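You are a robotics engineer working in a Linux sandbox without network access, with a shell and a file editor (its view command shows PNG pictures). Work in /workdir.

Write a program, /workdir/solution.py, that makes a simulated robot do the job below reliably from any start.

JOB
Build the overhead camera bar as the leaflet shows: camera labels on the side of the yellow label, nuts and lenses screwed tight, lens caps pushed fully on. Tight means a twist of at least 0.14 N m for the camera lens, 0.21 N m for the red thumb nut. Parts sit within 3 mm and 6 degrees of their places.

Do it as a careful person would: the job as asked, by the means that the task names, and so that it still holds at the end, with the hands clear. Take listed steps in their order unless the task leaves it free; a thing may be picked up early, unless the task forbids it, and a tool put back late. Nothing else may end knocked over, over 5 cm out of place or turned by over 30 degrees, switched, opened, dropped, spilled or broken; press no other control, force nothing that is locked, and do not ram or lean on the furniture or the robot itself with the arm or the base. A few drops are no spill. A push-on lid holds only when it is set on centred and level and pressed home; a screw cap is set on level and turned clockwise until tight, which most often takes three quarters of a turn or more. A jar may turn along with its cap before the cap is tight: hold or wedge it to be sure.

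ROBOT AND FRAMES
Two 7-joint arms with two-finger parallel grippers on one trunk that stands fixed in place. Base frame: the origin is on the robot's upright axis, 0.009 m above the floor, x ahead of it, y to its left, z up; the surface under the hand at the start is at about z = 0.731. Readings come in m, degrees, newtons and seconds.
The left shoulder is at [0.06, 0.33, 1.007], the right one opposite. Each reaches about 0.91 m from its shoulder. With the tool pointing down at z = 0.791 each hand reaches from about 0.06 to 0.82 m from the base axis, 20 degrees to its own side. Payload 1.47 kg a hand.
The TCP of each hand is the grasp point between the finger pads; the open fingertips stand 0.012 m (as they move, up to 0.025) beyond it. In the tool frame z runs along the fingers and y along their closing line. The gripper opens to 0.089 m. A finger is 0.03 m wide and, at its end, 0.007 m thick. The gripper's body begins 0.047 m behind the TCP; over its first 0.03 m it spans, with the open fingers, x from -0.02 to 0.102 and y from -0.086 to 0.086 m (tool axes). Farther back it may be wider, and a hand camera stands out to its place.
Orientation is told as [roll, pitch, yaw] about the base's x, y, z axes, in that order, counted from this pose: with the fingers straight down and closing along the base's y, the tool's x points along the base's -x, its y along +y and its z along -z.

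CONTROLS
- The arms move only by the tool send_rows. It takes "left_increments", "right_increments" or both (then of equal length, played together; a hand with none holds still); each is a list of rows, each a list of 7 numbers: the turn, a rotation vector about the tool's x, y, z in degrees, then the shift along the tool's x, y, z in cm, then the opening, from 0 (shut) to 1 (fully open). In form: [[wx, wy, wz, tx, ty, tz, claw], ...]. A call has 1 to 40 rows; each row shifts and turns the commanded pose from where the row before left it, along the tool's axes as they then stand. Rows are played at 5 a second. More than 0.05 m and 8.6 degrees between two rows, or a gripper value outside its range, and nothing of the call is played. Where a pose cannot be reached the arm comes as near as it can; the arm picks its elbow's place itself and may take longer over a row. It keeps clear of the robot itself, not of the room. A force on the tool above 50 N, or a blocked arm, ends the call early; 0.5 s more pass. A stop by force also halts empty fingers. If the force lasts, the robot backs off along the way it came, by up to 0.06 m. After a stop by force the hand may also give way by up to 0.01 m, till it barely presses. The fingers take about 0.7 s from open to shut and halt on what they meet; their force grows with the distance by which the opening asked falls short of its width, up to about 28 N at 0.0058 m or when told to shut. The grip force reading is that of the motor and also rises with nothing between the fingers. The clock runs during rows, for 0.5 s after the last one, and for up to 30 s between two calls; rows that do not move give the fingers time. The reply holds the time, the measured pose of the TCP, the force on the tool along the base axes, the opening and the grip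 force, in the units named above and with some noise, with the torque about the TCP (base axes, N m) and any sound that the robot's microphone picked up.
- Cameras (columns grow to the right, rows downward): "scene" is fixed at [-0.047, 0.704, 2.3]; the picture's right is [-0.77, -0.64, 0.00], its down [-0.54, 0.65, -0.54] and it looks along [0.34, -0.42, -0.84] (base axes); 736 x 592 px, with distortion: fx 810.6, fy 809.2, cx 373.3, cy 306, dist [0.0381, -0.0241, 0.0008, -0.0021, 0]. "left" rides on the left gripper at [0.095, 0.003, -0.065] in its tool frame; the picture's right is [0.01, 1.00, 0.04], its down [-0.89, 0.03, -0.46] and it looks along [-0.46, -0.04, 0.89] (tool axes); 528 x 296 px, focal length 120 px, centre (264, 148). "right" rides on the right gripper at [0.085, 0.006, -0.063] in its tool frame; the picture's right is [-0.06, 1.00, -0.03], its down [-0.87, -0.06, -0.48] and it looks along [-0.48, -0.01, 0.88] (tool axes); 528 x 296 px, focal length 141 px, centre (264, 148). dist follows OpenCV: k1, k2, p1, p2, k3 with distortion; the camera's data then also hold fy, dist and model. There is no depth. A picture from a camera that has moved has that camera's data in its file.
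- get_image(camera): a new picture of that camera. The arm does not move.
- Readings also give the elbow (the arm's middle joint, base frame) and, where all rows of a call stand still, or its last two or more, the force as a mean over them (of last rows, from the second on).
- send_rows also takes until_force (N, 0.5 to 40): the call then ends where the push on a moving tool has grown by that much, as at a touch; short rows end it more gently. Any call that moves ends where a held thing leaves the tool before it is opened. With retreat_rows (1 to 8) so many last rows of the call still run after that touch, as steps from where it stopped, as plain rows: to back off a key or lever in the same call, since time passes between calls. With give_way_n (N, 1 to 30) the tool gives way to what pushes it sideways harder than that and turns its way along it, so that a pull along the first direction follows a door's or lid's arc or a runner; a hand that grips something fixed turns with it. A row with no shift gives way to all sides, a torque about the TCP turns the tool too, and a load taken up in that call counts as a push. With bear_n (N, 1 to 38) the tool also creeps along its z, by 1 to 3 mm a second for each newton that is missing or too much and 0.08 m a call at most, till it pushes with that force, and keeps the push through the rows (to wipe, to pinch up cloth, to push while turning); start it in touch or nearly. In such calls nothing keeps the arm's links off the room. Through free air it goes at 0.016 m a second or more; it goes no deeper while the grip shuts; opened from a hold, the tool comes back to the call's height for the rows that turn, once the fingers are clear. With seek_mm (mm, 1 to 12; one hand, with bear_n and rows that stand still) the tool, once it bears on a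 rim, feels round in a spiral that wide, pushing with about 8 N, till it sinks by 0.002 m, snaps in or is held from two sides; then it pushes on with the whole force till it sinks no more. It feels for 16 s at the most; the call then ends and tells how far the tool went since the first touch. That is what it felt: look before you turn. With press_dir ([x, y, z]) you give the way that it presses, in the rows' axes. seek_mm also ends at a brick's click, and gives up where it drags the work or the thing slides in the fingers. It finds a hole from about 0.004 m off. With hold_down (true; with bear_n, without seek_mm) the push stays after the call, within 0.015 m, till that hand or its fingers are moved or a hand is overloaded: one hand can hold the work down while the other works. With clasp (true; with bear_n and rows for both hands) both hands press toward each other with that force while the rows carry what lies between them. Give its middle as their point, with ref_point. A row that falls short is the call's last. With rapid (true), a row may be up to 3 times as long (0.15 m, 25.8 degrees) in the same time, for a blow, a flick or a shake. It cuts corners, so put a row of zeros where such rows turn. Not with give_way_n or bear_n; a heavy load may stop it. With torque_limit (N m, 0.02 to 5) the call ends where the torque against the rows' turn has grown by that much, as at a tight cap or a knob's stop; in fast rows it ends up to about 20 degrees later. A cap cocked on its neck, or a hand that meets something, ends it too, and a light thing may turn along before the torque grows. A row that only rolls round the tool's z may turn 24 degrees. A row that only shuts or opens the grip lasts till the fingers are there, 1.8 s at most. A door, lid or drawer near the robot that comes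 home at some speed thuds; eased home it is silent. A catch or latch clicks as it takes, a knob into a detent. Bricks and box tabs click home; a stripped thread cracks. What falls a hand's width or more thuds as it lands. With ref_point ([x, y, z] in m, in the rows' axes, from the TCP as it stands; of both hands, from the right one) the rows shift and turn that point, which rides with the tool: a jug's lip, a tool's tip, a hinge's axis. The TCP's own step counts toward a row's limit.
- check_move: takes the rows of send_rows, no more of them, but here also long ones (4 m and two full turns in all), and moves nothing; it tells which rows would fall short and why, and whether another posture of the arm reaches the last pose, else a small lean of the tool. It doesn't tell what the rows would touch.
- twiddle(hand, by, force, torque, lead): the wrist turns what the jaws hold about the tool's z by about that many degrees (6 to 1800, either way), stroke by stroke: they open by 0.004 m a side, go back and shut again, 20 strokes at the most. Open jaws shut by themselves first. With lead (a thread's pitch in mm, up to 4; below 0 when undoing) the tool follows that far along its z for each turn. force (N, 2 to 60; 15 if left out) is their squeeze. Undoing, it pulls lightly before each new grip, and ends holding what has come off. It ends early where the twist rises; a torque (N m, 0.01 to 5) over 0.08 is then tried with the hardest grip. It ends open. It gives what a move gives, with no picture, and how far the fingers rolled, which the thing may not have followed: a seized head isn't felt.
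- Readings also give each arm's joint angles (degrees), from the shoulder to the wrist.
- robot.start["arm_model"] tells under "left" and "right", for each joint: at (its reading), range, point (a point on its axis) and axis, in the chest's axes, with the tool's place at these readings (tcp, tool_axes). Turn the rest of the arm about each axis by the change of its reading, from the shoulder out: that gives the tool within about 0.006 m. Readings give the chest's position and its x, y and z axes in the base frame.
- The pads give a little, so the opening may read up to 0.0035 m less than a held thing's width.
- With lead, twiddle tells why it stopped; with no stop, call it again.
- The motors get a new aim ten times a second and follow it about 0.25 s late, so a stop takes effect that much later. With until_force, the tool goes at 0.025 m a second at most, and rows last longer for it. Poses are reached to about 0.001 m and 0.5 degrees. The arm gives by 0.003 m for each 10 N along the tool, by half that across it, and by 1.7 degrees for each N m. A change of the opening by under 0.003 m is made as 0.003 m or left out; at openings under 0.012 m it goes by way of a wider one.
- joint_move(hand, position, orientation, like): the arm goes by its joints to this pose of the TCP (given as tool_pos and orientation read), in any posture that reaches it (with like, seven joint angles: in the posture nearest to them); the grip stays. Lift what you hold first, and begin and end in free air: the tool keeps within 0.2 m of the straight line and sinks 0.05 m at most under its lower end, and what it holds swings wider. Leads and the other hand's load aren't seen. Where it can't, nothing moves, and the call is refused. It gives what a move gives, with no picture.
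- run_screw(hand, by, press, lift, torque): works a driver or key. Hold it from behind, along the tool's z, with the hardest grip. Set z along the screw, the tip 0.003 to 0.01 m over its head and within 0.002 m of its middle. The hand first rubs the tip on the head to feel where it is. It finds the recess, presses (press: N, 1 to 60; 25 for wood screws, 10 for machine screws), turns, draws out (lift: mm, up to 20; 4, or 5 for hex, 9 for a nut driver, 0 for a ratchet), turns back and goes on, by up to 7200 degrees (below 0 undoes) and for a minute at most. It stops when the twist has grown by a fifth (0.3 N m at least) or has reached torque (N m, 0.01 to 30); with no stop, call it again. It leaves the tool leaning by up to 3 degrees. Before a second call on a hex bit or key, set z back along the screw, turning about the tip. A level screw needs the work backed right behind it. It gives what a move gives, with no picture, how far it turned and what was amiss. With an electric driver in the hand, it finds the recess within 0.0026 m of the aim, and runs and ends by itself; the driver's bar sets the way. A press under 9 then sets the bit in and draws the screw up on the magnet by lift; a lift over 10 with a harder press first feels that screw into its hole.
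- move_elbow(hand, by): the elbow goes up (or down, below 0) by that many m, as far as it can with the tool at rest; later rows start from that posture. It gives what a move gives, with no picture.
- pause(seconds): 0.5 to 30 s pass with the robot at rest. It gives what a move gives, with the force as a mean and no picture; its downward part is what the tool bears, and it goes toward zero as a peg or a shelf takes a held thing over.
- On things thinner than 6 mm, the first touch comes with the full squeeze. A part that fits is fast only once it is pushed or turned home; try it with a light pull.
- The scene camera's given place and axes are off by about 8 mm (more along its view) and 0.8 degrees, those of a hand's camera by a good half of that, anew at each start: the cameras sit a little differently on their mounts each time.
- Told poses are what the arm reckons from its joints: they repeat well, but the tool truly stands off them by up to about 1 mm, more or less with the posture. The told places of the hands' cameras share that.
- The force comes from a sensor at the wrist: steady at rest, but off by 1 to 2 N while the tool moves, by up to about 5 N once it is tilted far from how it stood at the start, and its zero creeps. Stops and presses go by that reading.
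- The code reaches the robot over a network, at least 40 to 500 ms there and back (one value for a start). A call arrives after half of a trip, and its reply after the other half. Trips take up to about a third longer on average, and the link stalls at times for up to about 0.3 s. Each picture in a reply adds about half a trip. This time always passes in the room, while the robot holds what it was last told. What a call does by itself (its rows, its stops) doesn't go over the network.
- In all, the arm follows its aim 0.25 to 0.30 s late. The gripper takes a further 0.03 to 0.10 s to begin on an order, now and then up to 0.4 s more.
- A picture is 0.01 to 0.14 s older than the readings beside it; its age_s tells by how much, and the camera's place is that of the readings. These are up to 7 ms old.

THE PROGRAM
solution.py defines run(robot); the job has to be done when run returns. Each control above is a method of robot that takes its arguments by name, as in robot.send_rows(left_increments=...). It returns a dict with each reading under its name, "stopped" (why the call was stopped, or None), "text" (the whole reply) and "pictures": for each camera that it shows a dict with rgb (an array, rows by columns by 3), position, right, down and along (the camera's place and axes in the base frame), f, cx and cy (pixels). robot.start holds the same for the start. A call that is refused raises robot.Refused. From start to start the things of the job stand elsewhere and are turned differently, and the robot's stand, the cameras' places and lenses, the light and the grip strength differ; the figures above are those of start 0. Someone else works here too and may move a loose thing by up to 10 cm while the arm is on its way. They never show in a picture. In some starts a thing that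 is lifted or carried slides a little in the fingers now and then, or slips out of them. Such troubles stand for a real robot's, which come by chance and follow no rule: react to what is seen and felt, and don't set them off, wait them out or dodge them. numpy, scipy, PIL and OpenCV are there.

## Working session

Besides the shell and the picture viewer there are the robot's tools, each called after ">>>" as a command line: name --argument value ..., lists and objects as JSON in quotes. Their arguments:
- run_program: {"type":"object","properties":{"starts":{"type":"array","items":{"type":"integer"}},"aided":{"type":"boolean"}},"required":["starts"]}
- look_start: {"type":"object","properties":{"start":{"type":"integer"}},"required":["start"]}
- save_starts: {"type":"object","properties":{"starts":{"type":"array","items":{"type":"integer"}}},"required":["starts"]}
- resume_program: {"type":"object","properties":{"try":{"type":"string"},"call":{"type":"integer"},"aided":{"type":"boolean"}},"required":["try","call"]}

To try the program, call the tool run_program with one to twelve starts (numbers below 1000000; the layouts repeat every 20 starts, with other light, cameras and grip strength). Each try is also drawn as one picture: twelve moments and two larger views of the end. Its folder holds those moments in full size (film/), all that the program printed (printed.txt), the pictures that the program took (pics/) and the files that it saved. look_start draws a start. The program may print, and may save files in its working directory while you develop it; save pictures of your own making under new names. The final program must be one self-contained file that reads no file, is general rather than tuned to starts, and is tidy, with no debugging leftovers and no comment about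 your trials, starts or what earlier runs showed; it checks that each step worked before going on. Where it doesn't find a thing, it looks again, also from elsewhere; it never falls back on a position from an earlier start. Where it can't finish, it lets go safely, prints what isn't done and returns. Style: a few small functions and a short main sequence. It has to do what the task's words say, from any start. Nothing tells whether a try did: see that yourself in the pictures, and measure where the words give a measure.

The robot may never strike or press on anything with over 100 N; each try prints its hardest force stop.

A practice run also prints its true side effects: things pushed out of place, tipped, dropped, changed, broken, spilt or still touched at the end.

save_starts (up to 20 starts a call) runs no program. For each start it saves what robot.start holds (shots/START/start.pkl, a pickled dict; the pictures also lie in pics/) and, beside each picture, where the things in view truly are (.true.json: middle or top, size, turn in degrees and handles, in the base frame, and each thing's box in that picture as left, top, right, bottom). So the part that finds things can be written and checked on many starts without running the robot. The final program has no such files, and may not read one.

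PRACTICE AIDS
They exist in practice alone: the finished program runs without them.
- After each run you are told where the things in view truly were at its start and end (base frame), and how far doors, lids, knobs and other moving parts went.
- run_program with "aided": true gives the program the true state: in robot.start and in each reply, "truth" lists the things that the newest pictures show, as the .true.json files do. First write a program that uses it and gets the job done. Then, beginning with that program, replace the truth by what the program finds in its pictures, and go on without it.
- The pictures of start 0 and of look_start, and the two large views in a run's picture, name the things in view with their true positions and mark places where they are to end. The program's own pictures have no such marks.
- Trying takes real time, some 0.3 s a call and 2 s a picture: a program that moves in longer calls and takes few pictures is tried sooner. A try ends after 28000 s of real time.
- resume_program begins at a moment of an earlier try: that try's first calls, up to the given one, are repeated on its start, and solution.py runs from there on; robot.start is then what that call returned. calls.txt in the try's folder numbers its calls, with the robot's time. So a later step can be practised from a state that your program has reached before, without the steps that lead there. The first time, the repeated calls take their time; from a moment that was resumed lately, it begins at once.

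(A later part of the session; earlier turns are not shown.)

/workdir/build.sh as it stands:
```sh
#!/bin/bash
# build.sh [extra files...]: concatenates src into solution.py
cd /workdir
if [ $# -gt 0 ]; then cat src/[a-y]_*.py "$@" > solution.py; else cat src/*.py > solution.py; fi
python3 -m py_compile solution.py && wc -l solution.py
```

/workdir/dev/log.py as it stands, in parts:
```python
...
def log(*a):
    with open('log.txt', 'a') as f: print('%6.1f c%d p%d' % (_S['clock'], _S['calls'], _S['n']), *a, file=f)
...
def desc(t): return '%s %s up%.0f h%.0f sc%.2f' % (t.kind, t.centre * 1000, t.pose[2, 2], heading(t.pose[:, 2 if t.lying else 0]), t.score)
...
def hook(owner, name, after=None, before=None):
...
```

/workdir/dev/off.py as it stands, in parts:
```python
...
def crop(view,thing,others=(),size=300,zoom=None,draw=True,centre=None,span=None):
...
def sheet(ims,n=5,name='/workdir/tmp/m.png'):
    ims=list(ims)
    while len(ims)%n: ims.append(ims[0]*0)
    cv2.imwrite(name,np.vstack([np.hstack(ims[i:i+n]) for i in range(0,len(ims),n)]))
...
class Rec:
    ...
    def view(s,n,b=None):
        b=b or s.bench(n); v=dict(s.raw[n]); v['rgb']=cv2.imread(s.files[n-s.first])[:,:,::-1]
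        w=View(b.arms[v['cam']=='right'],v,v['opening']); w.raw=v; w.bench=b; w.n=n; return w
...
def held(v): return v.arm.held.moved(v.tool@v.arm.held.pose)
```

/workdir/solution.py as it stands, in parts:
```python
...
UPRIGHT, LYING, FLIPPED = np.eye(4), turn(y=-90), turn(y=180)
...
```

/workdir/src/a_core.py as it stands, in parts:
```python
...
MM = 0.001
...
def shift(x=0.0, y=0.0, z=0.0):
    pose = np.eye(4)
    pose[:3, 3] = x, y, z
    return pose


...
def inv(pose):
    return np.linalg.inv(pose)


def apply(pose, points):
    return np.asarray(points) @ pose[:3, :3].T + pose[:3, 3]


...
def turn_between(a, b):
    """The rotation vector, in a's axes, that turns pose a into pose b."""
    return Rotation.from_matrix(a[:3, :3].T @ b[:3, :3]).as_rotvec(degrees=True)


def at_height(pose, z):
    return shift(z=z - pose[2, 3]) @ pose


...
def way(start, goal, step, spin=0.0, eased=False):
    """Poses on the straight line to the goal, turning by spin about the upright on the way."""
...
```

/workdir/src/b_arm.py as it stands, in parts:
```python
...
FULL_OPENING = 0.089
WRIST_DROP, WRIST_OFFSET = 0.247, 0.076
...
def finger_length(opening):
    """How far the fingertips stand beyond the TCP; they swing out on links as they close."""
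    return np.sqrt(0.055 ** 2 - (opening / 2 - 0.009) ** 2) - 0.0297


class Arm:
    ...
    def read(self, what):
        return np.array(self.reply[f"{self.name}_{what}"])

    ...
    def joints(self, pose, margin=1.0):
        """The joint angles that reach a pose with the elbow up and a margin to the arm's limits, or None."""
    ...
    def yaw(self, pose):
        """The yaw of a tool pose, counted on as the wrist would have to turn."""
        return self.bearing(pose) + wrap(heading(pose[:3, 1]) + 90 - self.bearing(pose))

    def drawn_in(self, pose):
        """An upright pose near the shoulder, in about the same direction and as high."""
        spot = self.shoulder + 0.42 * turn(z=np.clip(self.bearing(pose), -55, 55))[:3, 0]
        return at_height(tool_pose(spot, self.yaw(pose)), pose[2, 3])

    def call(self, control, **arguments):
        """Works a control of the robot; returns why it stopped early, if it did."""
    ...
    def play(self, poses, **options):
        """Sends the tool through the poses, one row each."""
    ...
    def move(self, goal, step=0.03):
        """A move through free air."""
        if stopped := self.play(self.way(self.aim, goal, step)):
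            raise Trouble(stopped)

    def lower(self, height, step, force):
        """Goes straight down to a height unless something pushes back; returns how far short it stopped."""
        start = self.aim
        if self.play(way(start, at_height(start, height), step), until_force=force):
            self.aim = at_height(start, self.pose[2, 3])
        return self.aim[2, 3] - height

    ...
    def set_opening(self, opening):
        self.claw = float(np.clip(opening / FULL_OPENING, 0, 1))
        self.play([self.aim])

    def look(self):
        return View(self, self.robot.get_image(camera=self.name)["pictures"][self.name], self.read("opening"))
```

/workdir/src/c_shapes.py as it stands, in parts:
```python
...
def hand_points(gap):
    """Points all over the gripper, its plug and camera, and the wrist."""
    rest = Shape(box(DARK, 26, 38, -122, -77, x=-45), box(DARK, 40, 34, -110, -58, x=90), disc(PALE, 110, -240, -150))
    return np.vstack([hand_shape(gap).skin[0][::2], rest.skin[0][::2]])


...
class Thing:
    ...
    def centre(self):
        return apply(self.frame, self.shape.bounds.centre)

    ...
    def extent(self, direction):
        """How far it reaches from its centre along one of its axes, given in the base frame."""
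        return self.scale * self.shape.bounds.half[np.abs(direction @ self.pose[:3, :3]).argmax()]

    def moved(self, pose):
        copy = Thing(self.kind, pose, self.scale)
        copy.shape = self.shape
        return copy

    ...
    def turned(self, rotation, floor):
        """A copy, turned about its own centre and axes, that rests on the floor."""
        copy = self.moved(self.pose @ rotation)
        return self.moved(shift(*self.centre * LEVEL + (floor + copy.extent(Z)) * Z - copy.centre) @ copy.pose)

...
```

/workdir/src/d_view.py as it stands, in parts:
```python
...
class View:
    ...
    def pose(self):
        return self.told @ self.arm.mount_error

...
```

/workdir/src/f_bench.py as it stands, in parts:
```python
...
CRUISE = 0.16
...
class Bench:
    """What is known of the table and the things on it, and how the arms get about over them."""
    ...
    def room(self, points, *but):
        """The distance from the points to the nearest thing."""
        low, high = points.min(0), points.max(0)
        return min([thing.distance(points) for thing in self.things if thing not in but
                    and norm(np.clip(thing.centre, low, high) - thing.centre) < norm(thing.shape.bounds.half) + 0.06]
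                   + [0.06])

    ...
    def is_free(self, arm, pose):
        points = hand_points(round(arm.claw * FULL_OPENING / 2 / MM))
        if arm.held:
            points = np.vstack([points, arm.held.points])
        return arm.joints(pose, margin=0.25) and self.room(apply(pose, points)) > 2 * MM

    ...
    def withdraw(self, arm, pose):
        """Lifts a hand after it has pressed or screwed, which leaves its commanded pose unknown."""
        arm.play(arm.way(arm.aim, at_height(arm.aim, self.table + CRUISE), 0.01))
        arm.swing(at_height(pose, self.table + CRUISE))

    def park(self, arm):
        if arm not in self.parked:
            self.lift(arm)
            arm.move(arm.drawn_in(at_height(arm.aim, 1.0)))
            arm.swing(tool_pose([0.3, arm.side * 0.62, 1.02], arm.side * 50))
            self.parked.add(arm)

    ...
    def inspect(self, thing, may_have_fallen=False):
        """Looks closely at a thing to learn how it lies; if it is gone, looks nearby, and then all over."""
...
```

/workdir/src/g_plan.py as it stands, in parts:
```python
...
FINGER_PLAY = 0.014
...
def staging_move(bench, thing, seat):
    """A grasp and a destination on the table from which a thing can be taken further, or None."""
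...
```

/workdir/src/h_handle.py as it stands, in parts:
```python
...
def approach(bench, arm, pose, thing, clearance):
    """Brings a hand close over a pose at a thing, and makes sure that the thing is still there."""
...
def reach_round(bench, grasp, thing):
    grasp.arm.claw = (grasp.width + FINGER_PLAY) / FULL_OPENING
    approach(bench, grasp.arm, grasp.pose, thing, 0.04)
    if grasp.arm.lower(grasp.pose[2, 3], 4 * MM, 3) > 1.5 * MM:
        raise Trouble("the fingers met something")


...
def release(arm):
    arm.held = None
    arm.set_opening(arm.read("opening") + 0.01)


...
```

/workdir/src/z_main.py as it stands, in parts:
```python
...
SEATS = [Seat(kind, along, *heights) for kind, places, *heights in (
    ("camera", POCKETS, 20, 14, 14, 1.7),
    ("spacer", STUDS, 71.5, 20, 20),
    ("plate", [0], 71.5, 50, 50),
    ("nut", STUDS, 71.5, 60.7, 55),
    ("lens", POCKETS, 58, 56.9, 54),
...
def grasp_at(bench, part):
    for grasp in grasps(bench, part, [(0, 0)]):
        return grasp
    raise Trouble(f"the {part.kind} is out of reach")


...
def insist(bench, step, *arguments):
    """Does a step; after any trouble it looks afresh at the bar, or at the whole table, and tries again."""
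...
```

```bash
cd /workdir && cat > dev/e20.py <<'E'
_min = min
def place_far(bench, seat):
    parts = [t for t in bench.loose if t.kind == seat.kind]
    far = max(parts, key=lambda t: t.centre[0])
    globals()['min'] = lambda *a, **k: far if 'default' in k and far in bench.loose else _min(*a, **k)
def pull(bench, cap):
    g = grasp_at(bench, cap); a = g.arm
    reach_round(bench, g, bench.bar); a.set_opening(0); a.call('pause', seconds=.6); f0 = a.read('force'); P = a.aim; out = []
    for dz in (2, 4):
        a.move(shift(z=dz * MM) @ P); aim = a.aim; a.call('pause', seconds=.6); a.aim = aim; out += [a.read('force') - f0]
    v = a.look(); log('PULL', f0, *out, a.read('opening'))
    a.move(P); release(a); bench.withdraw(a, g.pose)
def press(bench, cap, **k):
    g = grasp_at(bench, cap); a, on_top = g.arm, cap.centre[2] + cap.extent(Z) + finger_length(0); a.claw = 0.
    approach(bench, a, at_height(g.pose, on_top), bench.bar, 0.012)
    a.lower(on_top - 3 * MM, MM, 3); P = a.pose
    a.play([a.aim] * 15, **k)
    log('PRESS', k, 'touch %.1f' % (1000 * (P[2, 3] - on_top)), (a.pose - P)[:3, 3] * 1000, turn_between(P, a.pose), a.read('force'), a.reply['text'][:300])
    bench.withdraw(a, g.pose)
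def _run(robot):
    bench = Bench(robot, SEATS)
    insist(bench, Bench.survey); insist(bench, Bench.inspect, bench.bar)
    log('leaflet', desc(bench.fixtures[0]), bench.fixtures[0].scale)
    seats = [next(s for s in SEATS if s.kind == k and s.along == 0) for k in ('camera', 'lens', 'cap')]
    bench.open_seats.sort(key=lambda s: s not in seats)
    for s in seats[:2]:
        place_far(bench, s); insist(bench, mount, s)
    place_far(bench, seats[2])
    turns, sign = LOOKALIKES['cap']; tips = [0]
    LOOKALIKES['cap'] = turns, lambda *a: sign(*a) * (1 if tips[0] >= 2 else -1)
    hook(None, 'carry', lambda r, b, t, g, *a: tips.__setitem__(0, tips[0] + bool(g.tip_by)))
    cap = insist(bench, place, seats[2])
    pull(bench, cap)
    for k in (dict(bear_n=8), dict(bear_n=16, give_way_n=2), dict(bear_n=36, give_way_n=3)):
        press(bench, cap, **k); bench.inspect(cap); pull(bench, cap)
    for a in bench.arms: bench.park(a)
E
./build.sh src/z_main.py dev/log.py dev/e20.py
```

```text
1526 solution.py
```

>>> run_program --starts '[105,106,119,110]' --aided true

```text
start 105: the program ran to its end; ended at 1127 s after 501 calls; force stops 0; side effects: none; picture: runs/026_start105/film.png
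truly, at the start (base frame, m): camera bar middle [0.487, 0.059, 0.769], turned 127.0 degrees; clamp plate middle [0.669, 0.054, 0.75], turned 83.0 degrees; blue camera middle [0.89, 0.223, 0.756], turned -154.0 degrees; ring light middle [0.76, -0.163, 0.742], turned -1.0 degrees; orange lens cap middle [0.668, -0.503, 0.741], turned -171.0 degrees; blue camera middle [0.704, 0.294, 0.756], turned 60.0 degrees; ring light middle [0.712, -0.353, 0.742], turned -65.0 degrees; orange lens cap middle [0.648, -0.175, 0.741], turned -165.0 degrees; blue camera middle [0.445, 0.272, 0.756], turned -27.0 degrees; ring light middle [0.587, -0.423, 0.742], turned -68.0 degrees; orange lens cap middle [0.508, -0.163, 0.741], turned 68.0 degrees; bar spacer middle [0.619, 0.326, 0.749], turned 170.0 degrees; bar spacer middle [0.61, 0.376, 0.749], turned 119.0 degrees; camera lens middle [0.64, 0.481, 0.75], turned -17.0 degrees; camera lens middle [0.754, 0.042, 0.75], turned 150.0 degrees; camera lens middle [0.722, 0.392, 0.75], turned -67.0 degrees
truly, at the end (base frame, m): camera bar middle [0.487, 0.059, 0.769], turned 127.0 degrees; clamp plate middle [0.669, 0.054, 0.75], turned 83.0 degrees; blue camera middle [0.486, 0.059, 0.769], turned 127.0 degrees; ring light middle [0.76, -0.163, 0.742], turned -1.0 degrees; orange lens cap middle [0.486, 0.06, 0.821], turned 14.0 degrees; blue camera middle [0.704, 0.294, 0.756], turned 60.0 degrees; ring light middle [0.712, -0.353, 0.742], turned -65.0 degrees; orange lens cap middle [0.648, -0.175, 0.741], turned -165.0 degrees; blue camera middle [0.445, 0.272, 0.756], turned -27.0 degrees; ring light middle [0.587, -0.423, 0.742], turned -68.0 degrees; orange lens cap middle [0.508, -0.163, 0.741], turned 68.0 degrees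; bar spacer middle [0.619, 0.326, 0.749], turned 170.0 degrees; bar spacer middle [0.61, 0.376, 0.749], turned 119.0 degrees; camera lens middle [0.64, 0.481, 0.75], turned -17.0 degrees; camera lens middle [0.486, 0.059, 0.805], turned 57.0 degrees; camera lens middle [0.722, 0.392, 0.75], turned -67.0 degrees
the lens has moved; trying again
end clock 1126.5 real 837 cpu 92

start 106: the program ran to its end; ended at 2202 s after 875 calls; force stops 0; side effects: none; picture: runs/026_start106/film.png
truly, at the start (base frame, m): camera bar middle [0.5, -0.163, 0.769], turned 10.0 degrees; clamp plate middle [0.716, -0.098, 0.749], turned -87.0 degrees; blue camera middle [0.617, 0.177, 0.756], turned 24.0 degrees; ring light middle [0.532, -0.003, 0.742], turned -1.0 degrees; orange lens cap middle [0.908, -0.317, 0.741], turned 8.0 degrees; blue camera middle [0.765, 0.225, 0.756], turned -112.0 degrees; ring light middle [0.776, -0.419, 0.742], turned -166.0 degrees; orange lens cap middle [0.667, -0.284, 0.741], turned -30.0 degrees; blue camera middle [0.764, 0.303, 0.756], turned 107.0 degrees; ring light middle [0.572, -0.516, 0.742], turned -35.0 degrees; orange lens cap middle [0.514, -0.282, 0.741], turned 139.0 degrees; bar spacer middle [0.515, 0.161, 0.749], turned -2.0 degrees; bar spacer middle [0.659, -0.009, 0.749], turned 38.0 degrees; camera lens middle [0.468, 0.285, 0.75], turned 121.0 degrees; camera lens middle [0.672, 0.088, 0.75], turned -53.0 degrees; camera lens middle [0.707, 0.294, 0.75], turned -97.0 degrees
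truly, at the end (base frame, m): camera bar middle [0.5, -0.163, 0.769], turned 10.0 degrees; clamp plate middle [0.716, -0.098, 0.749], turned -87.0 degrees; blue camera middle [0.617, 0.177, 0.756], turned 24.0 degrees; ring light middle [0.532, -0.003, 0.742], turned -1.0 degrees; orange lens cap middle [0.908, -0.317, 0.741], turned 8.0 degrees; blue camera middle [0.5, -0.163, 0.769], turned 10.0 degrees; ring light middle [0.776, -0.419, 0.742], turned -166.0 degrees; orange lens cap middle [0.667, -0.284, 0.741], turned -30.0 degrees; blue camera middle [0.764, 0.303, 0.756], turned 107.0 degrees; ring light middle [0.572, -0.516, 0.742], turned -35.0 degrees; orange lens cap middle [0.499, -0.163, 0.821], turned 60.0 degrees; bar spacer middle [0.515, 0.161, 0.749], turned -2.0 degrees; bar spacer middle [0.659, -0.009, 0.749], turned 38.0 degrees; camera lens middle [0.468, 0.285, 0.75], turned 121.0 degrees; camera lens middle [0.672, 0.088, 0.75], turned -53.0 degrees; camera lens middle [0.5, -0.163, 0.805], turned 34.0 degrees
there is no free way; trying again
there is no free way; trying again
there is no free way; trying again
no cap can be brought to its place; trying again
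stopped in row 3 (right hand): the held thing left the tool; the commanded pose is now the measured one; trying again
the grip missed the cap; trying again
end clock 2201.6 real 1534 cpu 241

start 119: the program ran to its end; ended at 986 s after 471 calls; force stops 0; side effects: rig cover2 is still touched; picture: runs/026_start119/film.png
truly, at the start (base frame, m): camera bar middle [0.672, -0.144, 0.77], turned 109.0 degrees; clamp plate middle [0.733, -0.017, 0.75], turned -71.0 degrees; blue camera middle [0.585, 0.201, 0.757], turned 107.0 degrees; ring light middle [0.676, -0.546, 0.742], turned 127.0 degrees; orange lens cap middle [0.614, -0.473, 0.741], turned -119.0 degrees; blue camera middle [0.554, -0.072, 0.757], turned -41.0 degrees; ring light middle [0.819, -0.265, 0.742], turned -147.0 degrees; orange lens cap middle [0.509, -0.277, 0.741], turned 161.0 degrees; blue camera middle [0.688, 0.408, 0.757], turned 112.0 degrees; ring light middle [0.647, -0.378, 0.742], turned -180.0 degrees; orange lens cap middle [0.823, -0.575, 0.741], turned 113.0 degrees; bar spacer middle [0.903, 0.233, 0.75], turned -154.0 degrees; bar spacer middle [0.724, 0.202, 0.75], turned 174.0 degrees; camera lens middle [0.487, 0.068, 0.751], turned 158.0 degrees; camera lens middle [0.425, -0.039, 0.751], turned -57.0 degrees; camera lens middle [0.456, 0.265, 0.751], turned -99.0 degrees
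truly, at the end (base frame, m): camera bar middle [0.672, -0.144, 0.77], turned 109.0 degrees; clamp plate middle [0.733, -0.017, 0.75], turned -71.0 degrees; blue camera middle [0.585, 0.201, 0.757], turned 107.0 degrees; ring light middle [0.676, -0.546, 0.742], turned 127.0 degrees; orange lens cap middle [0.614, -0.473, 0.741], turned -119.0 degrees; blue camera middle [0.554, -0.072, 0.757], turned -41.0 degrees; ring light middle [0.819, -0.265, 0.742], turned -147.0 degrees; orange lens cap middle [0.671, -0.145, 0.826], turned -177.0 degrees; blue camera middle [0.671, -0.145, 0.771], turned 109.0 degrees; ring light middle [0.647, -0.378, 0.742], turned -180.0 degrees; orange lens cap middle [0.291, 0.61, 0.998], turned 160.0 degrees; bar spacer middle [0.903, 0.233, 0.75], turned -154.0 degrees; bar spacer middle [0.724, 0.202, 0.75], turned 174.0 degrees; camera lens middle [0.671, -0.145, 0.809], turned -177.0 degrees; camera lens middle [0.425, -0.039, 0.751], turned -57.0 degrees; camera lens middle [0.456, 0.265, 0.751], turned -99.0 degrees
the cap has moved; trying again
the arm fell short; trying again
end clock 985.9 real 824 cpu 90

start 110: the program ran to its end; ended at 958 s after 401 calls; force stops 0; side effects: none; picture: runs/026_start110/film.png
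truly, at the start (base frame, m): camera bar middle [0.661, 0.129, 0.784], turned -86.0 degrees; clamp plate middle [0.759, 0.14, 0.764], turned 103.0 degrees; blue camera middle [0.499, 0.153, 0.771], turned -176.0 degrees; ring light middle [0.79, -0.079, 0.755], turned -20.0 degrees; orange lens cap middle [0.595, -0.032, 0.754], turned -170.0 degrees; blue camera middle [0.458, 0.312, 0.771], turned 23.0 degrees; ring light middle [0.708, -0.187, 0.755], turned 87.0 degrees; orange lens cap middle [0.599, -0.388, 0.754], turned -143.0 degrees; blue camera middle [0.578, 0.238, 0.771], turned -79.0 degrees; ring light middle [0.599, -0.207, 0.755], turned -137.0 degrees; orange lens cap middle [0.726, -0.258, 0.754], turned -60.0 degrees; bar spacer middle [0.543, 0.042, 0.764], turned -67.0 degrees; bar spacer middle [0.76, 0.32, 0.764], turned 88.0 degrees; camera lens middle [0.692, 0.591, 0.764], turned -56.0 degrees; camera lens middle [0.66, 0.351, 0.764], turned -126.0 degrees; camera lens middle [0.646, 0.439, 0.764], turned -173.0 degrees
truly, at the end (base frame, m): camera bar middle [0.662, 0.129, 0.784], turned -86.0 degrees; clamp plate middle [0.759, 0.14, 0.764], turned 103.0 degrees; blue camera middle [0.499, 0.153, 0.771], turned -176.0 degrees; ring light middle [0.79, -0.079, 0.755], turned -20.0 degrees; orange lens cap middle [0.595, -0.032, 0.754], turned -170.0 degrees; blue camera middle [0.458, 0.312, 0.771], turned 23.0 degrees; ring light middle [0.708, -0.187, 0.755], turned 87.0 degrees; orange lens cap middle [0.599, -0.388, 0.754], turned -143.0 degrees; blue camera middle [0.662, 0.128, 0.785], turned -86.0 degrees; ring light middle [0.599, -0.207, 0.755], turned -137.0 degrees; orange lens cap middle [0.662, 0.128, 0.841], turned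 -117.0 degrees; bar spacer middle [0.543, 0.042, 0.764], turned -67.0 degrees; bar spacer middle [0.76, 0.32, 0.764], turned 88.0 degrees; camera lens middle [0.662, 0.128, 0.824], turned 116.0 degrees; camera lens middle [0.66, 0.351, 0.764], turned -126.0 degrees; camera lens middle [0.646, 0.439, 0.764], turned -173.0 degrees
end clock 958.4 real 729 cpu 77
```

```bash
cd /workdir && for s in 105 106 119 110; do echo == $s; grep "PULL\|PRESS\|^.*p[0-9]* leaflet" runs/026_start$s/log.txt | cut -c1-170; done; grep -A4 PRESS runs/026_start105/log.txt | tail -6 | cut -c1-400
```

```text
== 105
 197.6 c103 p47 leaflet leaflet [892.  -41.1 868.8] up0 h-180 sc0.24 0.9500000000000001
 957.3 c405 p122 PULL [ 0.3 -0.3 -1.1] [ 0.2  0.  -0.1] [ 0.2  0.2 -0.6] 0.0355
 974.0 c414 p123 PRESS {'bear_n': 8} touch 0.8 [ 1.2  1.  -0.3] [-0.1  0.4 -0. ] [-1.1 -1.4  8.6] clock: 974.0
1014.7 c436 p128 PULL [-0.8  0.7  0.1] [ 0.3 -0.3  0. ] [-0.2  0.  -0.1] 0.0355
1031.6 c445 p129 PRESS {'bear_n': 16, 'give_way_n': 2} touch 0.1 [ 0.3 -0.4 -0.4] [-0.1  0.4  0.1] [-1.2  1.1 14.9] clock: 1031.6
1071.5 c467 p134 PULL [ 0.5 -0.4 -1.3] [0.1 0.1 0. ] [ 0.3  0.4 -0.1] 0.0355
1088.6 c476 p135 PRESS {'bear_n': 36, 'give_way_n': 3} touch 0.8 [ 0.1  0.5 -0.7] [-0.6  0.1  0.2] [-0.3 -1.3 35.8] clock: 1088.6
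1115.5 c495 p140 PULL [ 0.3  0.  -1.4] [ 0.  -0.1 -0.2] [ 0.4 -0.1 -0.2] 0.0355
== 106
 237.9 c102 p47 leaflet leaflet [894.7 -76.  875.6] up0 h179 sc0.22 1.0
1987.7 c776 p278 PULL [ 0.3 -0.4  0.4] [ 0.   0.2 -0.3] [-0.2  0.  -0.2] 0.0356
2008.2 c785 p279 PRESS {'bear_n': 8} touch 0.8 [ 0.9  0.3 -0.1] [ 0.1  0.1 -0. ] [-1.8 -0.7  7.2] clock: 2008.2
2042.6 c804 p284 PULL [ 0.3 -0.2  0.6] [-0.1  0.  -0.4] [ 0.1  0.  -0.5] 0.0356
2063.2 c813 p285 PRESS {'bear_n': 16, 'give_way_n': 2} touch 0.9 [ 0.2  0.  -0.4] [-0.   0.2 -0. ] [ 0.2 -0.7 15.5] clock: 2063.2
2109.6 c835 p290 PULL [-0.2  0.7 -0.1] [ 0.   0.  -0.1] [0.1 0.  0. ] 0.0356
2130.0 c844 p291 PRESS {'bear_n': 36, 'give_way_n': 3} touch 0.9 [ 0.9  0.1 -0.5] [-0.7  0.2 -0.2] [-0.3  1.8 35.7] clock: 2130.0
2187.4 c869 p296 PULL [0.1 1.1 0.1] [-0.1 -0.1  0. ] [-0.1  0.  -0.1] 0.0356
== 119
 188.6 c104 p47 leaflet leaflet [950.7 -14.2 880.9] up0 h-172 sc0.20 1.04
 851.8 c381 p118 PULL [-0.5  0.4  0.8] [ 0.5 -0.3 -0.3] [ 0.2  0.  -0.5] 0.0379
 867.9 c390 p119 PRESS {'bear_n': 8} touch 0.9 [ 0.4  0.1 -0.2] [-0.1  0.2  0.1] [-2.2 -0.1  8.9] clock: 867.9
 893.1 c409 p124 PULL [0.  0.5 0.3] [ 0.3 -0.4 -0.2] [-0.4 -0.2  0. ] 0.0379
 908.8 c418 p125 PRESS {'bear_n': 16, 'give_way_n': 2} touch 1.1 [ 0.2  0.1 -0.3] [-0.   0.4  0. ] [ 0.2  0.2 15.5] clock: 908.8
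 934.8 c437 p130 PULL [-0.4  0.3  0.5] [ 0.4 -0.4 -0.1] [-0.1 -0.5 -0.4] 0.0379
 950.5 c446 p131 PRESS {'bear_n': 36, 'give_way_n': 3} touch 0.9 [ 1.1  0.6 -0.5] [-0.2  0.1  0.2] [-0.3 -0.5 35.1] clock: 950.5
 975.8 c465 p136 PULL [-0.4  0.3  0.6] [ 0.3 -0.3 -0.4] [ 0.4 -0.1 -0.4] 0.0379
== 110
 212.4 c101 p47 leaflet leaflet [932.2 131.7 899.2] up0 h-175 sc0.30 1.0700000000000003
 796.8 c311 p100 PULL [0.2 0.6 0.3] [ 0.2 -0.3 -0.2] [-0.2  0.4 -0.3] 0.0379
 815.4 c320 p101 PRESS {'bear_n': 8} touch 0.6 [ 1.1  0.2 -0.3] [0. 0. 0.] [-2.9  1.7  8.9] clock: 815.4
 846.0 c339 p106 PULL [-0.1  0.6  0.1] [ 0.3 -0.2  0. ] [ 0.3 -0.4 -0.1] 0.0384
 864.5 c348 p107 PRESS {'bear_n': 16, 'give_way_n': 2} touch 0.6 [ 0.2 -0.1 -0.4] [ 0.4  0.4 -0. ] [-0.3 -0.1 15.3] clock: 864.5
 897.4 c367 p112 PULL [0.3 0.1 0.1] [-0.3 -0.1 -0.1] [-0.3  0.3  0.2] 0.0384
 915.9 c376 p113 PRESS {'bear_n': 36, 'give_way_n': 3} touch 0.5 [ 0.9  0.3 -0.7] [-0.9  0.4 -0.2] [-1.   0.4 35.9] clock: 915.9
 946.7 c395 p118 PULL [0.3 0.3 0.3] [-0.1 -0.1  0. ] [-0.2 -0.3 -0.5] 0.0379
--
1088.6 c476 p135 PRESS {'bear_n': 36, 'give_way_n': 3} touch 0.8 [ 0.1  0.5 -0.7] [-0.6  0.1  0.2] [-0.3 -1.3 35.8] clock: 1088.6
left_tool_pos: [0.2994, 0.6201, 1.0205]
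left_orientation: [0.1, -0.1, -130.0]
left_force: [-0.6, 1.2, 0.0]
left_mean force: [-0.56, 1.06, -0.12]
```

```bash
cd /workdir && for s in 119 106; do echo == $s; grep "^ *[0-9.]* c" runs/026_start$s/log.txt | sed -n '/DONE lens/,/PULL/p' | grep -v "hold\|approach \[\|  bar " | cut -c1-135; done
```

```text
== 119
 499.3 c217 p76 DONE lens 0
 513.9 c224 p79 inspect cap [ 822.4 -574.8  740.2] up-1 h176 sc0.25 err [-0.6  0.2 -0.8] yaw 0 tilt 0
 521.5 c227 p80 TROUBLE in approach the cap has moved
 534.5 c235 p83 inspect bar [ 671.5 -144.5  781.1] up1 h109 sc0.50 err [-0.5 -0.5  0.2] yaw -0 tilt 0
 549.4 c241 p86 inspect cap [ 822.9 -575.1  740.2] up-1 h-176 sc0.25 err [-0.1 -0.1 -0.8] yaw 0 tilt 0
 562.2 c246 p87  picked right lean 25 0 w 37.9/37.9 [ 0.5 -0.6 -0.8] J [-13.8  71.3 -12.4  47.   28.4  40.5 -33.7]
 591.6 c259 p90 inspect cap [396.4  58.9 740.2] up-1 h159 sc0.25 err [-0.6 -0.1 -0.8] yaw 0 tilt 0
 615.2 c267 p91  picked left lean -30 90 w 37.6/37.7 [1.1 0.2 0.4] J [ 35.2  34.7   1.9 102.8   2.7  72.4   5.6]
 646.0 c281 p94 inspect cap [342.4  11.7 753.2] up-0 h50 sc0.36 err [-0.6 -1.3 -0.8] yaw 0 tilt 90
 665.8 c289 p95  picked right lean -30 90 w 37.9/37.8 [ 0.3 -0.4  0.6] J [48.7 38.8  1.9 95.5 -0.8 75.7  1. ]
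 692.8 c301 p98 inspect cap [395.9  59.2 740.2] up-1 h145 sc0.22 err [-0.1  0.2 -0.8] yaw 0 tilt 180
 714.4 c309 p99  picked left lean -30 90 w 37.6/37.7 [1.2 0.2 0.6] J [ 35.8  34.7   1.3 102.7   2.9  72.5   5.6]
 743.9 c321 p102 inspect cap [398.6  59.6 753.2] up0 h-129 sc0.47 err [ 0.6 -0.4 -0.8] yaw 0 tilt 90
 758.0 c326 p103  picked left lean -30 90 w 37.9/37.8 [1.  0.1 0.6] J [ 44.5  20.7   8.8 128.8 -45.5  48.5 -40.4]
 768.8 c329 p103 TROUBLE in go_over the arm fell short
 769.7 c330 p103 TROUBLE in go_over the arm fell short
 781.0 c337 p106 inspect bar [ 671.  -145.7  781.1] up1 h109 sc0.48 err [-1.  -1.7  0.2] yaw -0 tilt 0
 800.8 c346 p109 inspect cap [ 509.1 -277.3  740.2] up1 h-34 sc0.50 err [ 0.1 -0.3 -0.8] yaw 0 tilt 0
 810.9 c351 p110  picked right lean 0 0 w 37.9/37.7 [0.2 0.4 0.8] J [  3.3  18.2   3.2 132.5  -1.9  29.5   8.3]
 826.6 c362 p113   in 0.5 [-0.2  0.4  0.8]
 837.0 c370 p116 inspect cap [ 671.8 -143.8  825. ] up1 h-22 sc0.43 err [-0.2  0.2 -1. ] yaw 0 tilt 0
 851.8 c381 p118 PULL [-0.5  0.4  0.8] [ 0.5 -0.3 -0.3] [ 0.2  0.  -0.5] 0.0379
== 106
 644.4 c220 p76 DONE lens 0
 666.2 c229 p79 inspect cap [ 907.2 -317.1  740.1] up-1 h164 sc0.25 err [-0.8 -0.1 -0.9] yaw 0 tilt 0
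 666.2 c229 p79 TROUBLE in go_over there is no free way
 683.0 c235 p82 inspect bar [ 499.2 -162.7  778.3] up1 h10 sc0.48 err [-0.8  0.3 -1. ] yaw 0 tilt 0
 690.6 c237 p83 TROUBLE in go_over there is no free way
 703.3 c243 p86 inspect bar [ 499.2 -162.7  778.3] up1 h10 sc0.47 err [-0.8  0.3 -1. ] yaw 0 tilt 0
 710.9 c245 p87 TROUBLE in go_over there is no free way
 864.8 c331 p127 survey table 734.5 scale 0.9310 15 
      camera [616.5 176.9 755. ] up1 h24 sc0.42 
      camera [763.8 303.3 755. ] up1 h107 sc0.42 
      cap [ 906.8 -317.3  740.1] up-1 h-149 sc0.32 
      cap [ 665.8 -284.3  740.1] up-1 h-133 sc0.24 
      cap [ 513.  -281.7  740.1] up-1 h-142 sc0.22 
 915.5 c340 p130 inspect bar [ 499.2 -162.8  778.3] up1 h10 sc0.47 err [-0.8  0.2 -1. ] yaw 0 tilt 0
 931.2 c346 p133 inspect cap [ 513.  -281.7  740.1] up-1 h-130 sc0.24 err [-1.   0.3 -0.9] yaw 0 tilt 0
 951.8 c351 p134  picked right lean -15 0 w 35.2/35.2 [-0.4 -0.3  0.7] J [  2.8  26.1   2.8 116.2   0.   52.6   5.7]
 984.3 c364 p137 inspect cap [394.    7.7 740.1] up-1 h-156 sc0.24 err [-1.  -0.3 -0.9] yaw 0 tilt 0
1001.1 c369 p138  picked right lean -15 0 w 35.6/35.3 [-0.1 -0.8  0.1] J [ 26.   30.9  21.  111.1 -12.6  55.7   9.3]
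1028.4 c381 p141 inspect cap [395.    6.4 740.1] up-1 h-143 sc0.22 err [-1.   0.4 -0.9] yaw 0 tilt 0
1046.1 c386 p142  picked right lean -30 90 w 34.8/35.3 [-0.6 -0.7 -0.1] J [ 25.2  45.5  25.7  89.1 -16.3  80.1  11.3]
1079.6 c398 p145 inspect cap [391.8   5.5 752.2] up-0 h-55 sc0.44 err [-0.2 -0.5 -0.8] yaw 0 tilt 90
1103.1 c406 p146  picked left lean -30 90 w 35.6/35.3 [-0.4  0.9  2.6] J [45.5 42.4  1.6 89.2 -5.  78.4 -5.2]
1136.8 c418 p149 inspect cap [444.8   5.1 740.1] up-1 h-168 sc0.23 err [-0.2  0.1 -0.9] yaw 0 tilt 180
1165.9 c426 p150  picked right lean 0 0 w 35.6/35.3 [ 0.4 -0.5  0. ] J [ 40.3  26.1   0.8 119.4  -0.6  34.5  -3.7]
1193.6 c438 p153 inspect cap [394.5   6.5 740.1] up-1 h-145 sc0.20 err [-0.5 -0.5 -0.9] yaw 0 tilt 180
1211.7 c443 p154  picked right lean -15 0 w 35.6/35.3 [-0.1 -0.8  0.5] J [ 48.   29.1  -3.  111.2   1.9  54.8  -1.2]
1238.7 c455 p157 inspect cap [394.8   6.7 740.1] up-1 h-156 sc0.23 err [-1.2 -0.3 -0.9] yaw 0 tilt 180
1257.8 c460 p158  picked right lean -15 0 w 35.6/35.3 [-0.1 -0.6  0.1] J [ 41.   28.9   4.5 111.5  -2.7  54.6   1.9]
1428.2 c552 p198 survey table 734.5 scale 0.9310 15 
      camera [764.1 303.  755. ] up1 h107 sc0.41 
      camera [616.5 177.2 755. ] up1 h24 sc0.39 
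      cap [ 906.8 -317.4  740.1] up1 h-2 sc0.61 
      cap [ 665.8 -284.3  740.1] up1 h29 sc0.51 
      cap [394.5   7.2 740.1] up-1 h-164 sc0.18 
1428.2 c552 p198 TROUBLE in place no cap can be brought to its place
1478.8 c561 p201 inspect bar [ 499.  -162.7  778.3] up1 h10 sc0.48 err [-1.   0.3 -1. ] yaw 0 tilt 0
1493.1 c567 p204 inspect cap [394.    6.7 740.1] up-1 h-144 sc0.20 err [-1.  -0.3 -0.9] yaw 0 tilt 180
1511.2 c572 p205  picked right lean -30 90 w 32.3/35.3 [-0.7 -1.2  6. ] J [ 31.4  43.6  17.6  89.  -10.7  79.4   7.5]
1512.5 c573 p205   ! send_rows stopped in row 3 (right hand): the held thing left the tool; the commanded pose is now the measured one 
1512.5 c573 p205 TROUBLE in go_over stopped in row 3 (right hand): the held thing left the tool; the commanded pose is now the measured
1526.6 c580 p208 inspect cap [388.2   0.3 740.1] up-1 h-170 sc0.20 err [-0.8 -0.7 -0.9] yaw 0 tilt 180
1542.3 c586 p211 inspect bar [ 499.3 -162.7  778.3] up1 h10 sc0.48 err [-0.7  0.3 -1. ] yaw 0 tilt 0
1557.2 c592 p214 inspect cap [388.1   0.3 740.1] up-1 h-147 sc0.20 err [-0.9 -0.7 -0.9] yaw 0 tilt 180
1585.5 c601 p215 TROUBLE in pick the grip missed the cap
1743.1 c688 p255 survey table 734.5 scale 0.9310 15 
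      camera [763.7 303.  755. ] up1 h107 sc0.42 
      camera [616.4 176.9 755. ] up1 h23 sc0.39 
      cap [ 906.5 -317.3  740.1] up1 h6 sc0.60 
      cap [ 665.7 -284.2  740.1] up1 h24 sc0.51 
      cap [384.7   6.5 740.1] up-1 h-159 sc0.19 
1788.7 c695 p258 inspect bar [ 499.1 -162.8  778.3] up1 h10 sc0.49 err [-0.9  0.2 -1. ] yaw 0 tilt 0
1803.1 c701 p261 inspect cap [384.6   6.2 740.1] up-1 h-144 sc0.20 err [-0.4 -0.8 -0.9] yaw 0 tilt 180
1830.2 c709 p262  picked left lean -30 90 w 34.8/35.3 [0.3 0.5 0.3] J [43.6 39.6  1.8 94.1 -1.2 76.5  0.7]
1861.3 c721 p265 inspect cap [395.7   8.3 752.2] up0 h-125 sc0.46 err [-0.3  0.3 -0.8] yaw 0 tilt 90
1875.9 c726 p266  picked left lean -30 90 w 35.2/35.3 [0.5 1.  0.3] J [ 42.8  28.3  15.8 116.5 -42.5  57.8 -36.7]
1911.3 c738 p269 inspect cap [443.8   7.4 740.1] up1 h-96 sc0.54 err [-0.2  0.4 -0.9] yaw 0 tilt 0
1933.1 c746 p270  picked right lean 0 0 w 35.2/35.3 [ 0.4 -0.2  0.4] J [ 39.9  26.3   1.5 119.   -1.3  34.7  -2.8]
1954.0 c757 p273   in 0.5 [ 0.3 -0.2  0.6]
1968.3 c765 p276 inspect cap [ 498.9 -162.9  819.3] up1 h-155 sc0.51 err [-1.1  0.1 -1.7] yaw 0 tilt 0
1987.7 c776 p278 PULL [ 0.3 -0.4  0.4] [ 0.   0.2 -0.3] [-0.2  0.  -0.2] 0.0356
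```

```bash
cd /workdir && cat > tmp/t.py <<'E'
exec(open('/workdir/dev/off.py').read())
ims=[]
for run,n,ks in (('026_start119',99,(96,97,99)),('026_start106',150,(147,148,150)),('026_start119',103,(100,101,102))):
    r=Rec(run); b=r.bench(n); t=b.loose[-1]
    ims+=[crop(r.view(k,b),t,size=220,draw=d) for k in ks for d in (0,1)]
sheet(ims,6)
E
python3 tmp/t.py; sed -n '327,331p' runs/026_start119/calls.txt | cut -c1-300
```

```text
327 760.4 s send_rows
328 766.6 s send_rows
329 768.8 s send_rows
330 769.7 s send_rows
331 773.0 s send_rows
```

View /workdir/tmp/m.png

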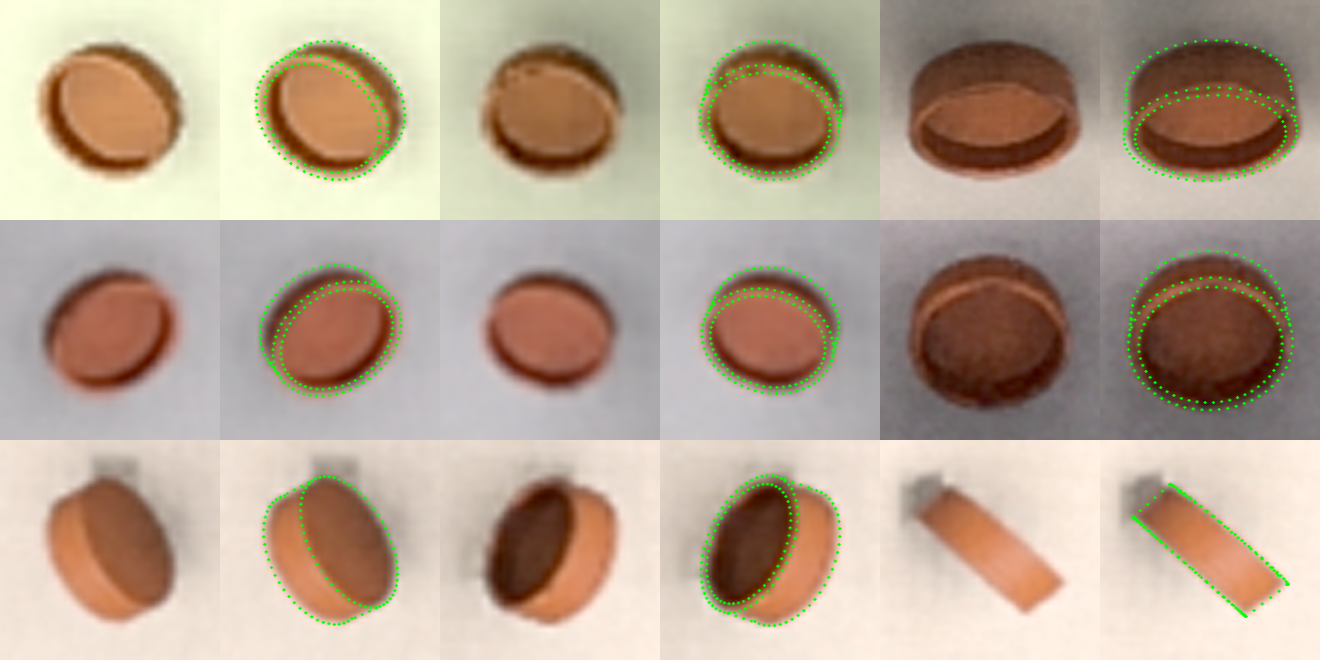

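```bash
cd /workdir && cat > tmp/t.py <<'E'
exec(open('/workdir/dev/off.py').read())
np.set_printoptions(precision=3)
def show(b,arm,goal):
    goal=at_height(goal,b.table+CRUISE)
    for stops in ([goal], [arm.drawn_in(goal), goal], [arm.drawn_in(arm.aim), arm.drawn_in(goal), goal]):
        print(' / '.join(''.join('.' if b.is_free(arm,p) else 'o' if arm.joints(p,.25) else 'J' for p in arm.way(*leg)) for leg in zip([arm.aim]+stops,stops)))
    return goal
r=Rec('026_start119'); b=r.bench(103); t=b.loose[-1]; seat=SEATS[-2]
g,goal=staging_move(b,t,seat); a=g.arm; b.loose.remove(t); a.held=t.moved(inv(g.pose)@t.pose); a.aim=at_height(g.pose,b.table+CRUISE)
G=show(b,a,goal.pose@inv(a.held.pose)); print(g.lean,goal.centre,a.yaw(a.aim),a.yaw(G))
for p in a.way(a.aim,G)[::3]: print(p[:3,3],np.round(a.joints(p,-1) or [0]),(p[:3,3]-WRIST_DROP*p[:3,2]))
r=Rec('026_start106'); b=r.bench(79); t=max(b.loose,key=lambda t:t.centre[0]); t.pose=t.turned(FLIPPED,b.table).pose
g,goal=staging_move(b,t,seat); a=g.arm; a.claw=(g.width+FINGER_PLAY)/FULL_OPENING; G=show(b,a,g.pose); print(g.lean,a.yaw(G))
for p in a.way(a.drawn_in(G),G)[-7:]: print(p[:3,3],np.round(a.joints(p,-1) or [0]),'%.3f'%b.room(apply(p,hand_points(25))))
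E
python3 tmp/t.py
```

```text
.....................JJJJJJJJ......
........................... / ..........
...... / ........................ / ..........
-30 [ 0.347 -0.091  0.74 ] -129.48114723022974 50.518852769770206
[0.383 0.04  0.894] [ 55.   5.   0. 125. -31.  63. -55.] [ 0.313 -0.055  1.111]
[0.379 0.027 0.894] [ 52.   7.   0. 120. -19.  65. -48.] [ 0.349 -0.054  1.126]
[0.375 0.014 0.894] [ 49.   7.   0. 120. -10.  62. -40.] [ 0.372 -0.038  1.136]
[0.371 0.001 0.894] [ 48.   4.   0. 124.  -2.  56. -29.] [ 0.375 -0.016  1.141]
[ 0.367 -0.012  0.894] [ 48.   1.   0. 130.   1.  45. -14.] [0.358 0.003 1.141]
[ 0.363 -0.025  0.894] [ 50.  -2.   0. 136.  -2.  34.   6.] [0.326 0.012 1.136]
[ 0.359 -0.038  0.894] [ 52.  -3.   0. 140. -19.  25.  40.] [0.283 0.003 1.126]
[ 0.355 -0.051  0.894] [ 57.  -2.   0. 138. -44.  29.  80.] [ 0.239 -0.026  1.111]
[ 0.35  -0.064  0.894] [ 65.   4.   0. 132. -54.  44. 109.] [ 0.203 -0.075  1.092]
[ 0.346 -0.077  0.894] [ 72.  13.   0. 120. -53.  62. 125.] [ 0.183 -0.138  1.069]
[ 0.342 -0.09   0.894] [ 76.  27.   0. 103. -48.  82. 135.] [ 0.184 -0.209  1.042]
[ 0.339 -0.101  0.894] [ 77.  40.   0.  85. -44.  98. 139.] [ 0.202 -0.264  1.019]
...........oo
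............ / ...............oo
........... / ...... / ...............oo
62 39.99999999999999
[ 0.77  -0.351  0.895] [ -8.  36.   0.  90.  58.  37. -91.] 0.060
[ 0.799 -0.345  0.895] [ -7.  41.   0.  84.  63.  37. -93.] 0.060
[ 0.827 -0.339  0.895] [ -7.  46.   0.  76.  68.  39. -96.] 0.055
[ 0.856 -0.333  0.895] [ -7.  52.   0.  68.  71.  40. -97.] 0.030
[ 0.884 -0.327  0.895] [ -7.  59.   0.  57.  74.  41. -97.] 0.008
[ 0.895 -0.325  0.895] [ -7.  63.   0.  52.  75.  42. -96.] 0.001
[ 0.898 -0.324  0.895] [ -7.  64.   0.  51.  75.  42. -96.] -0.001
```

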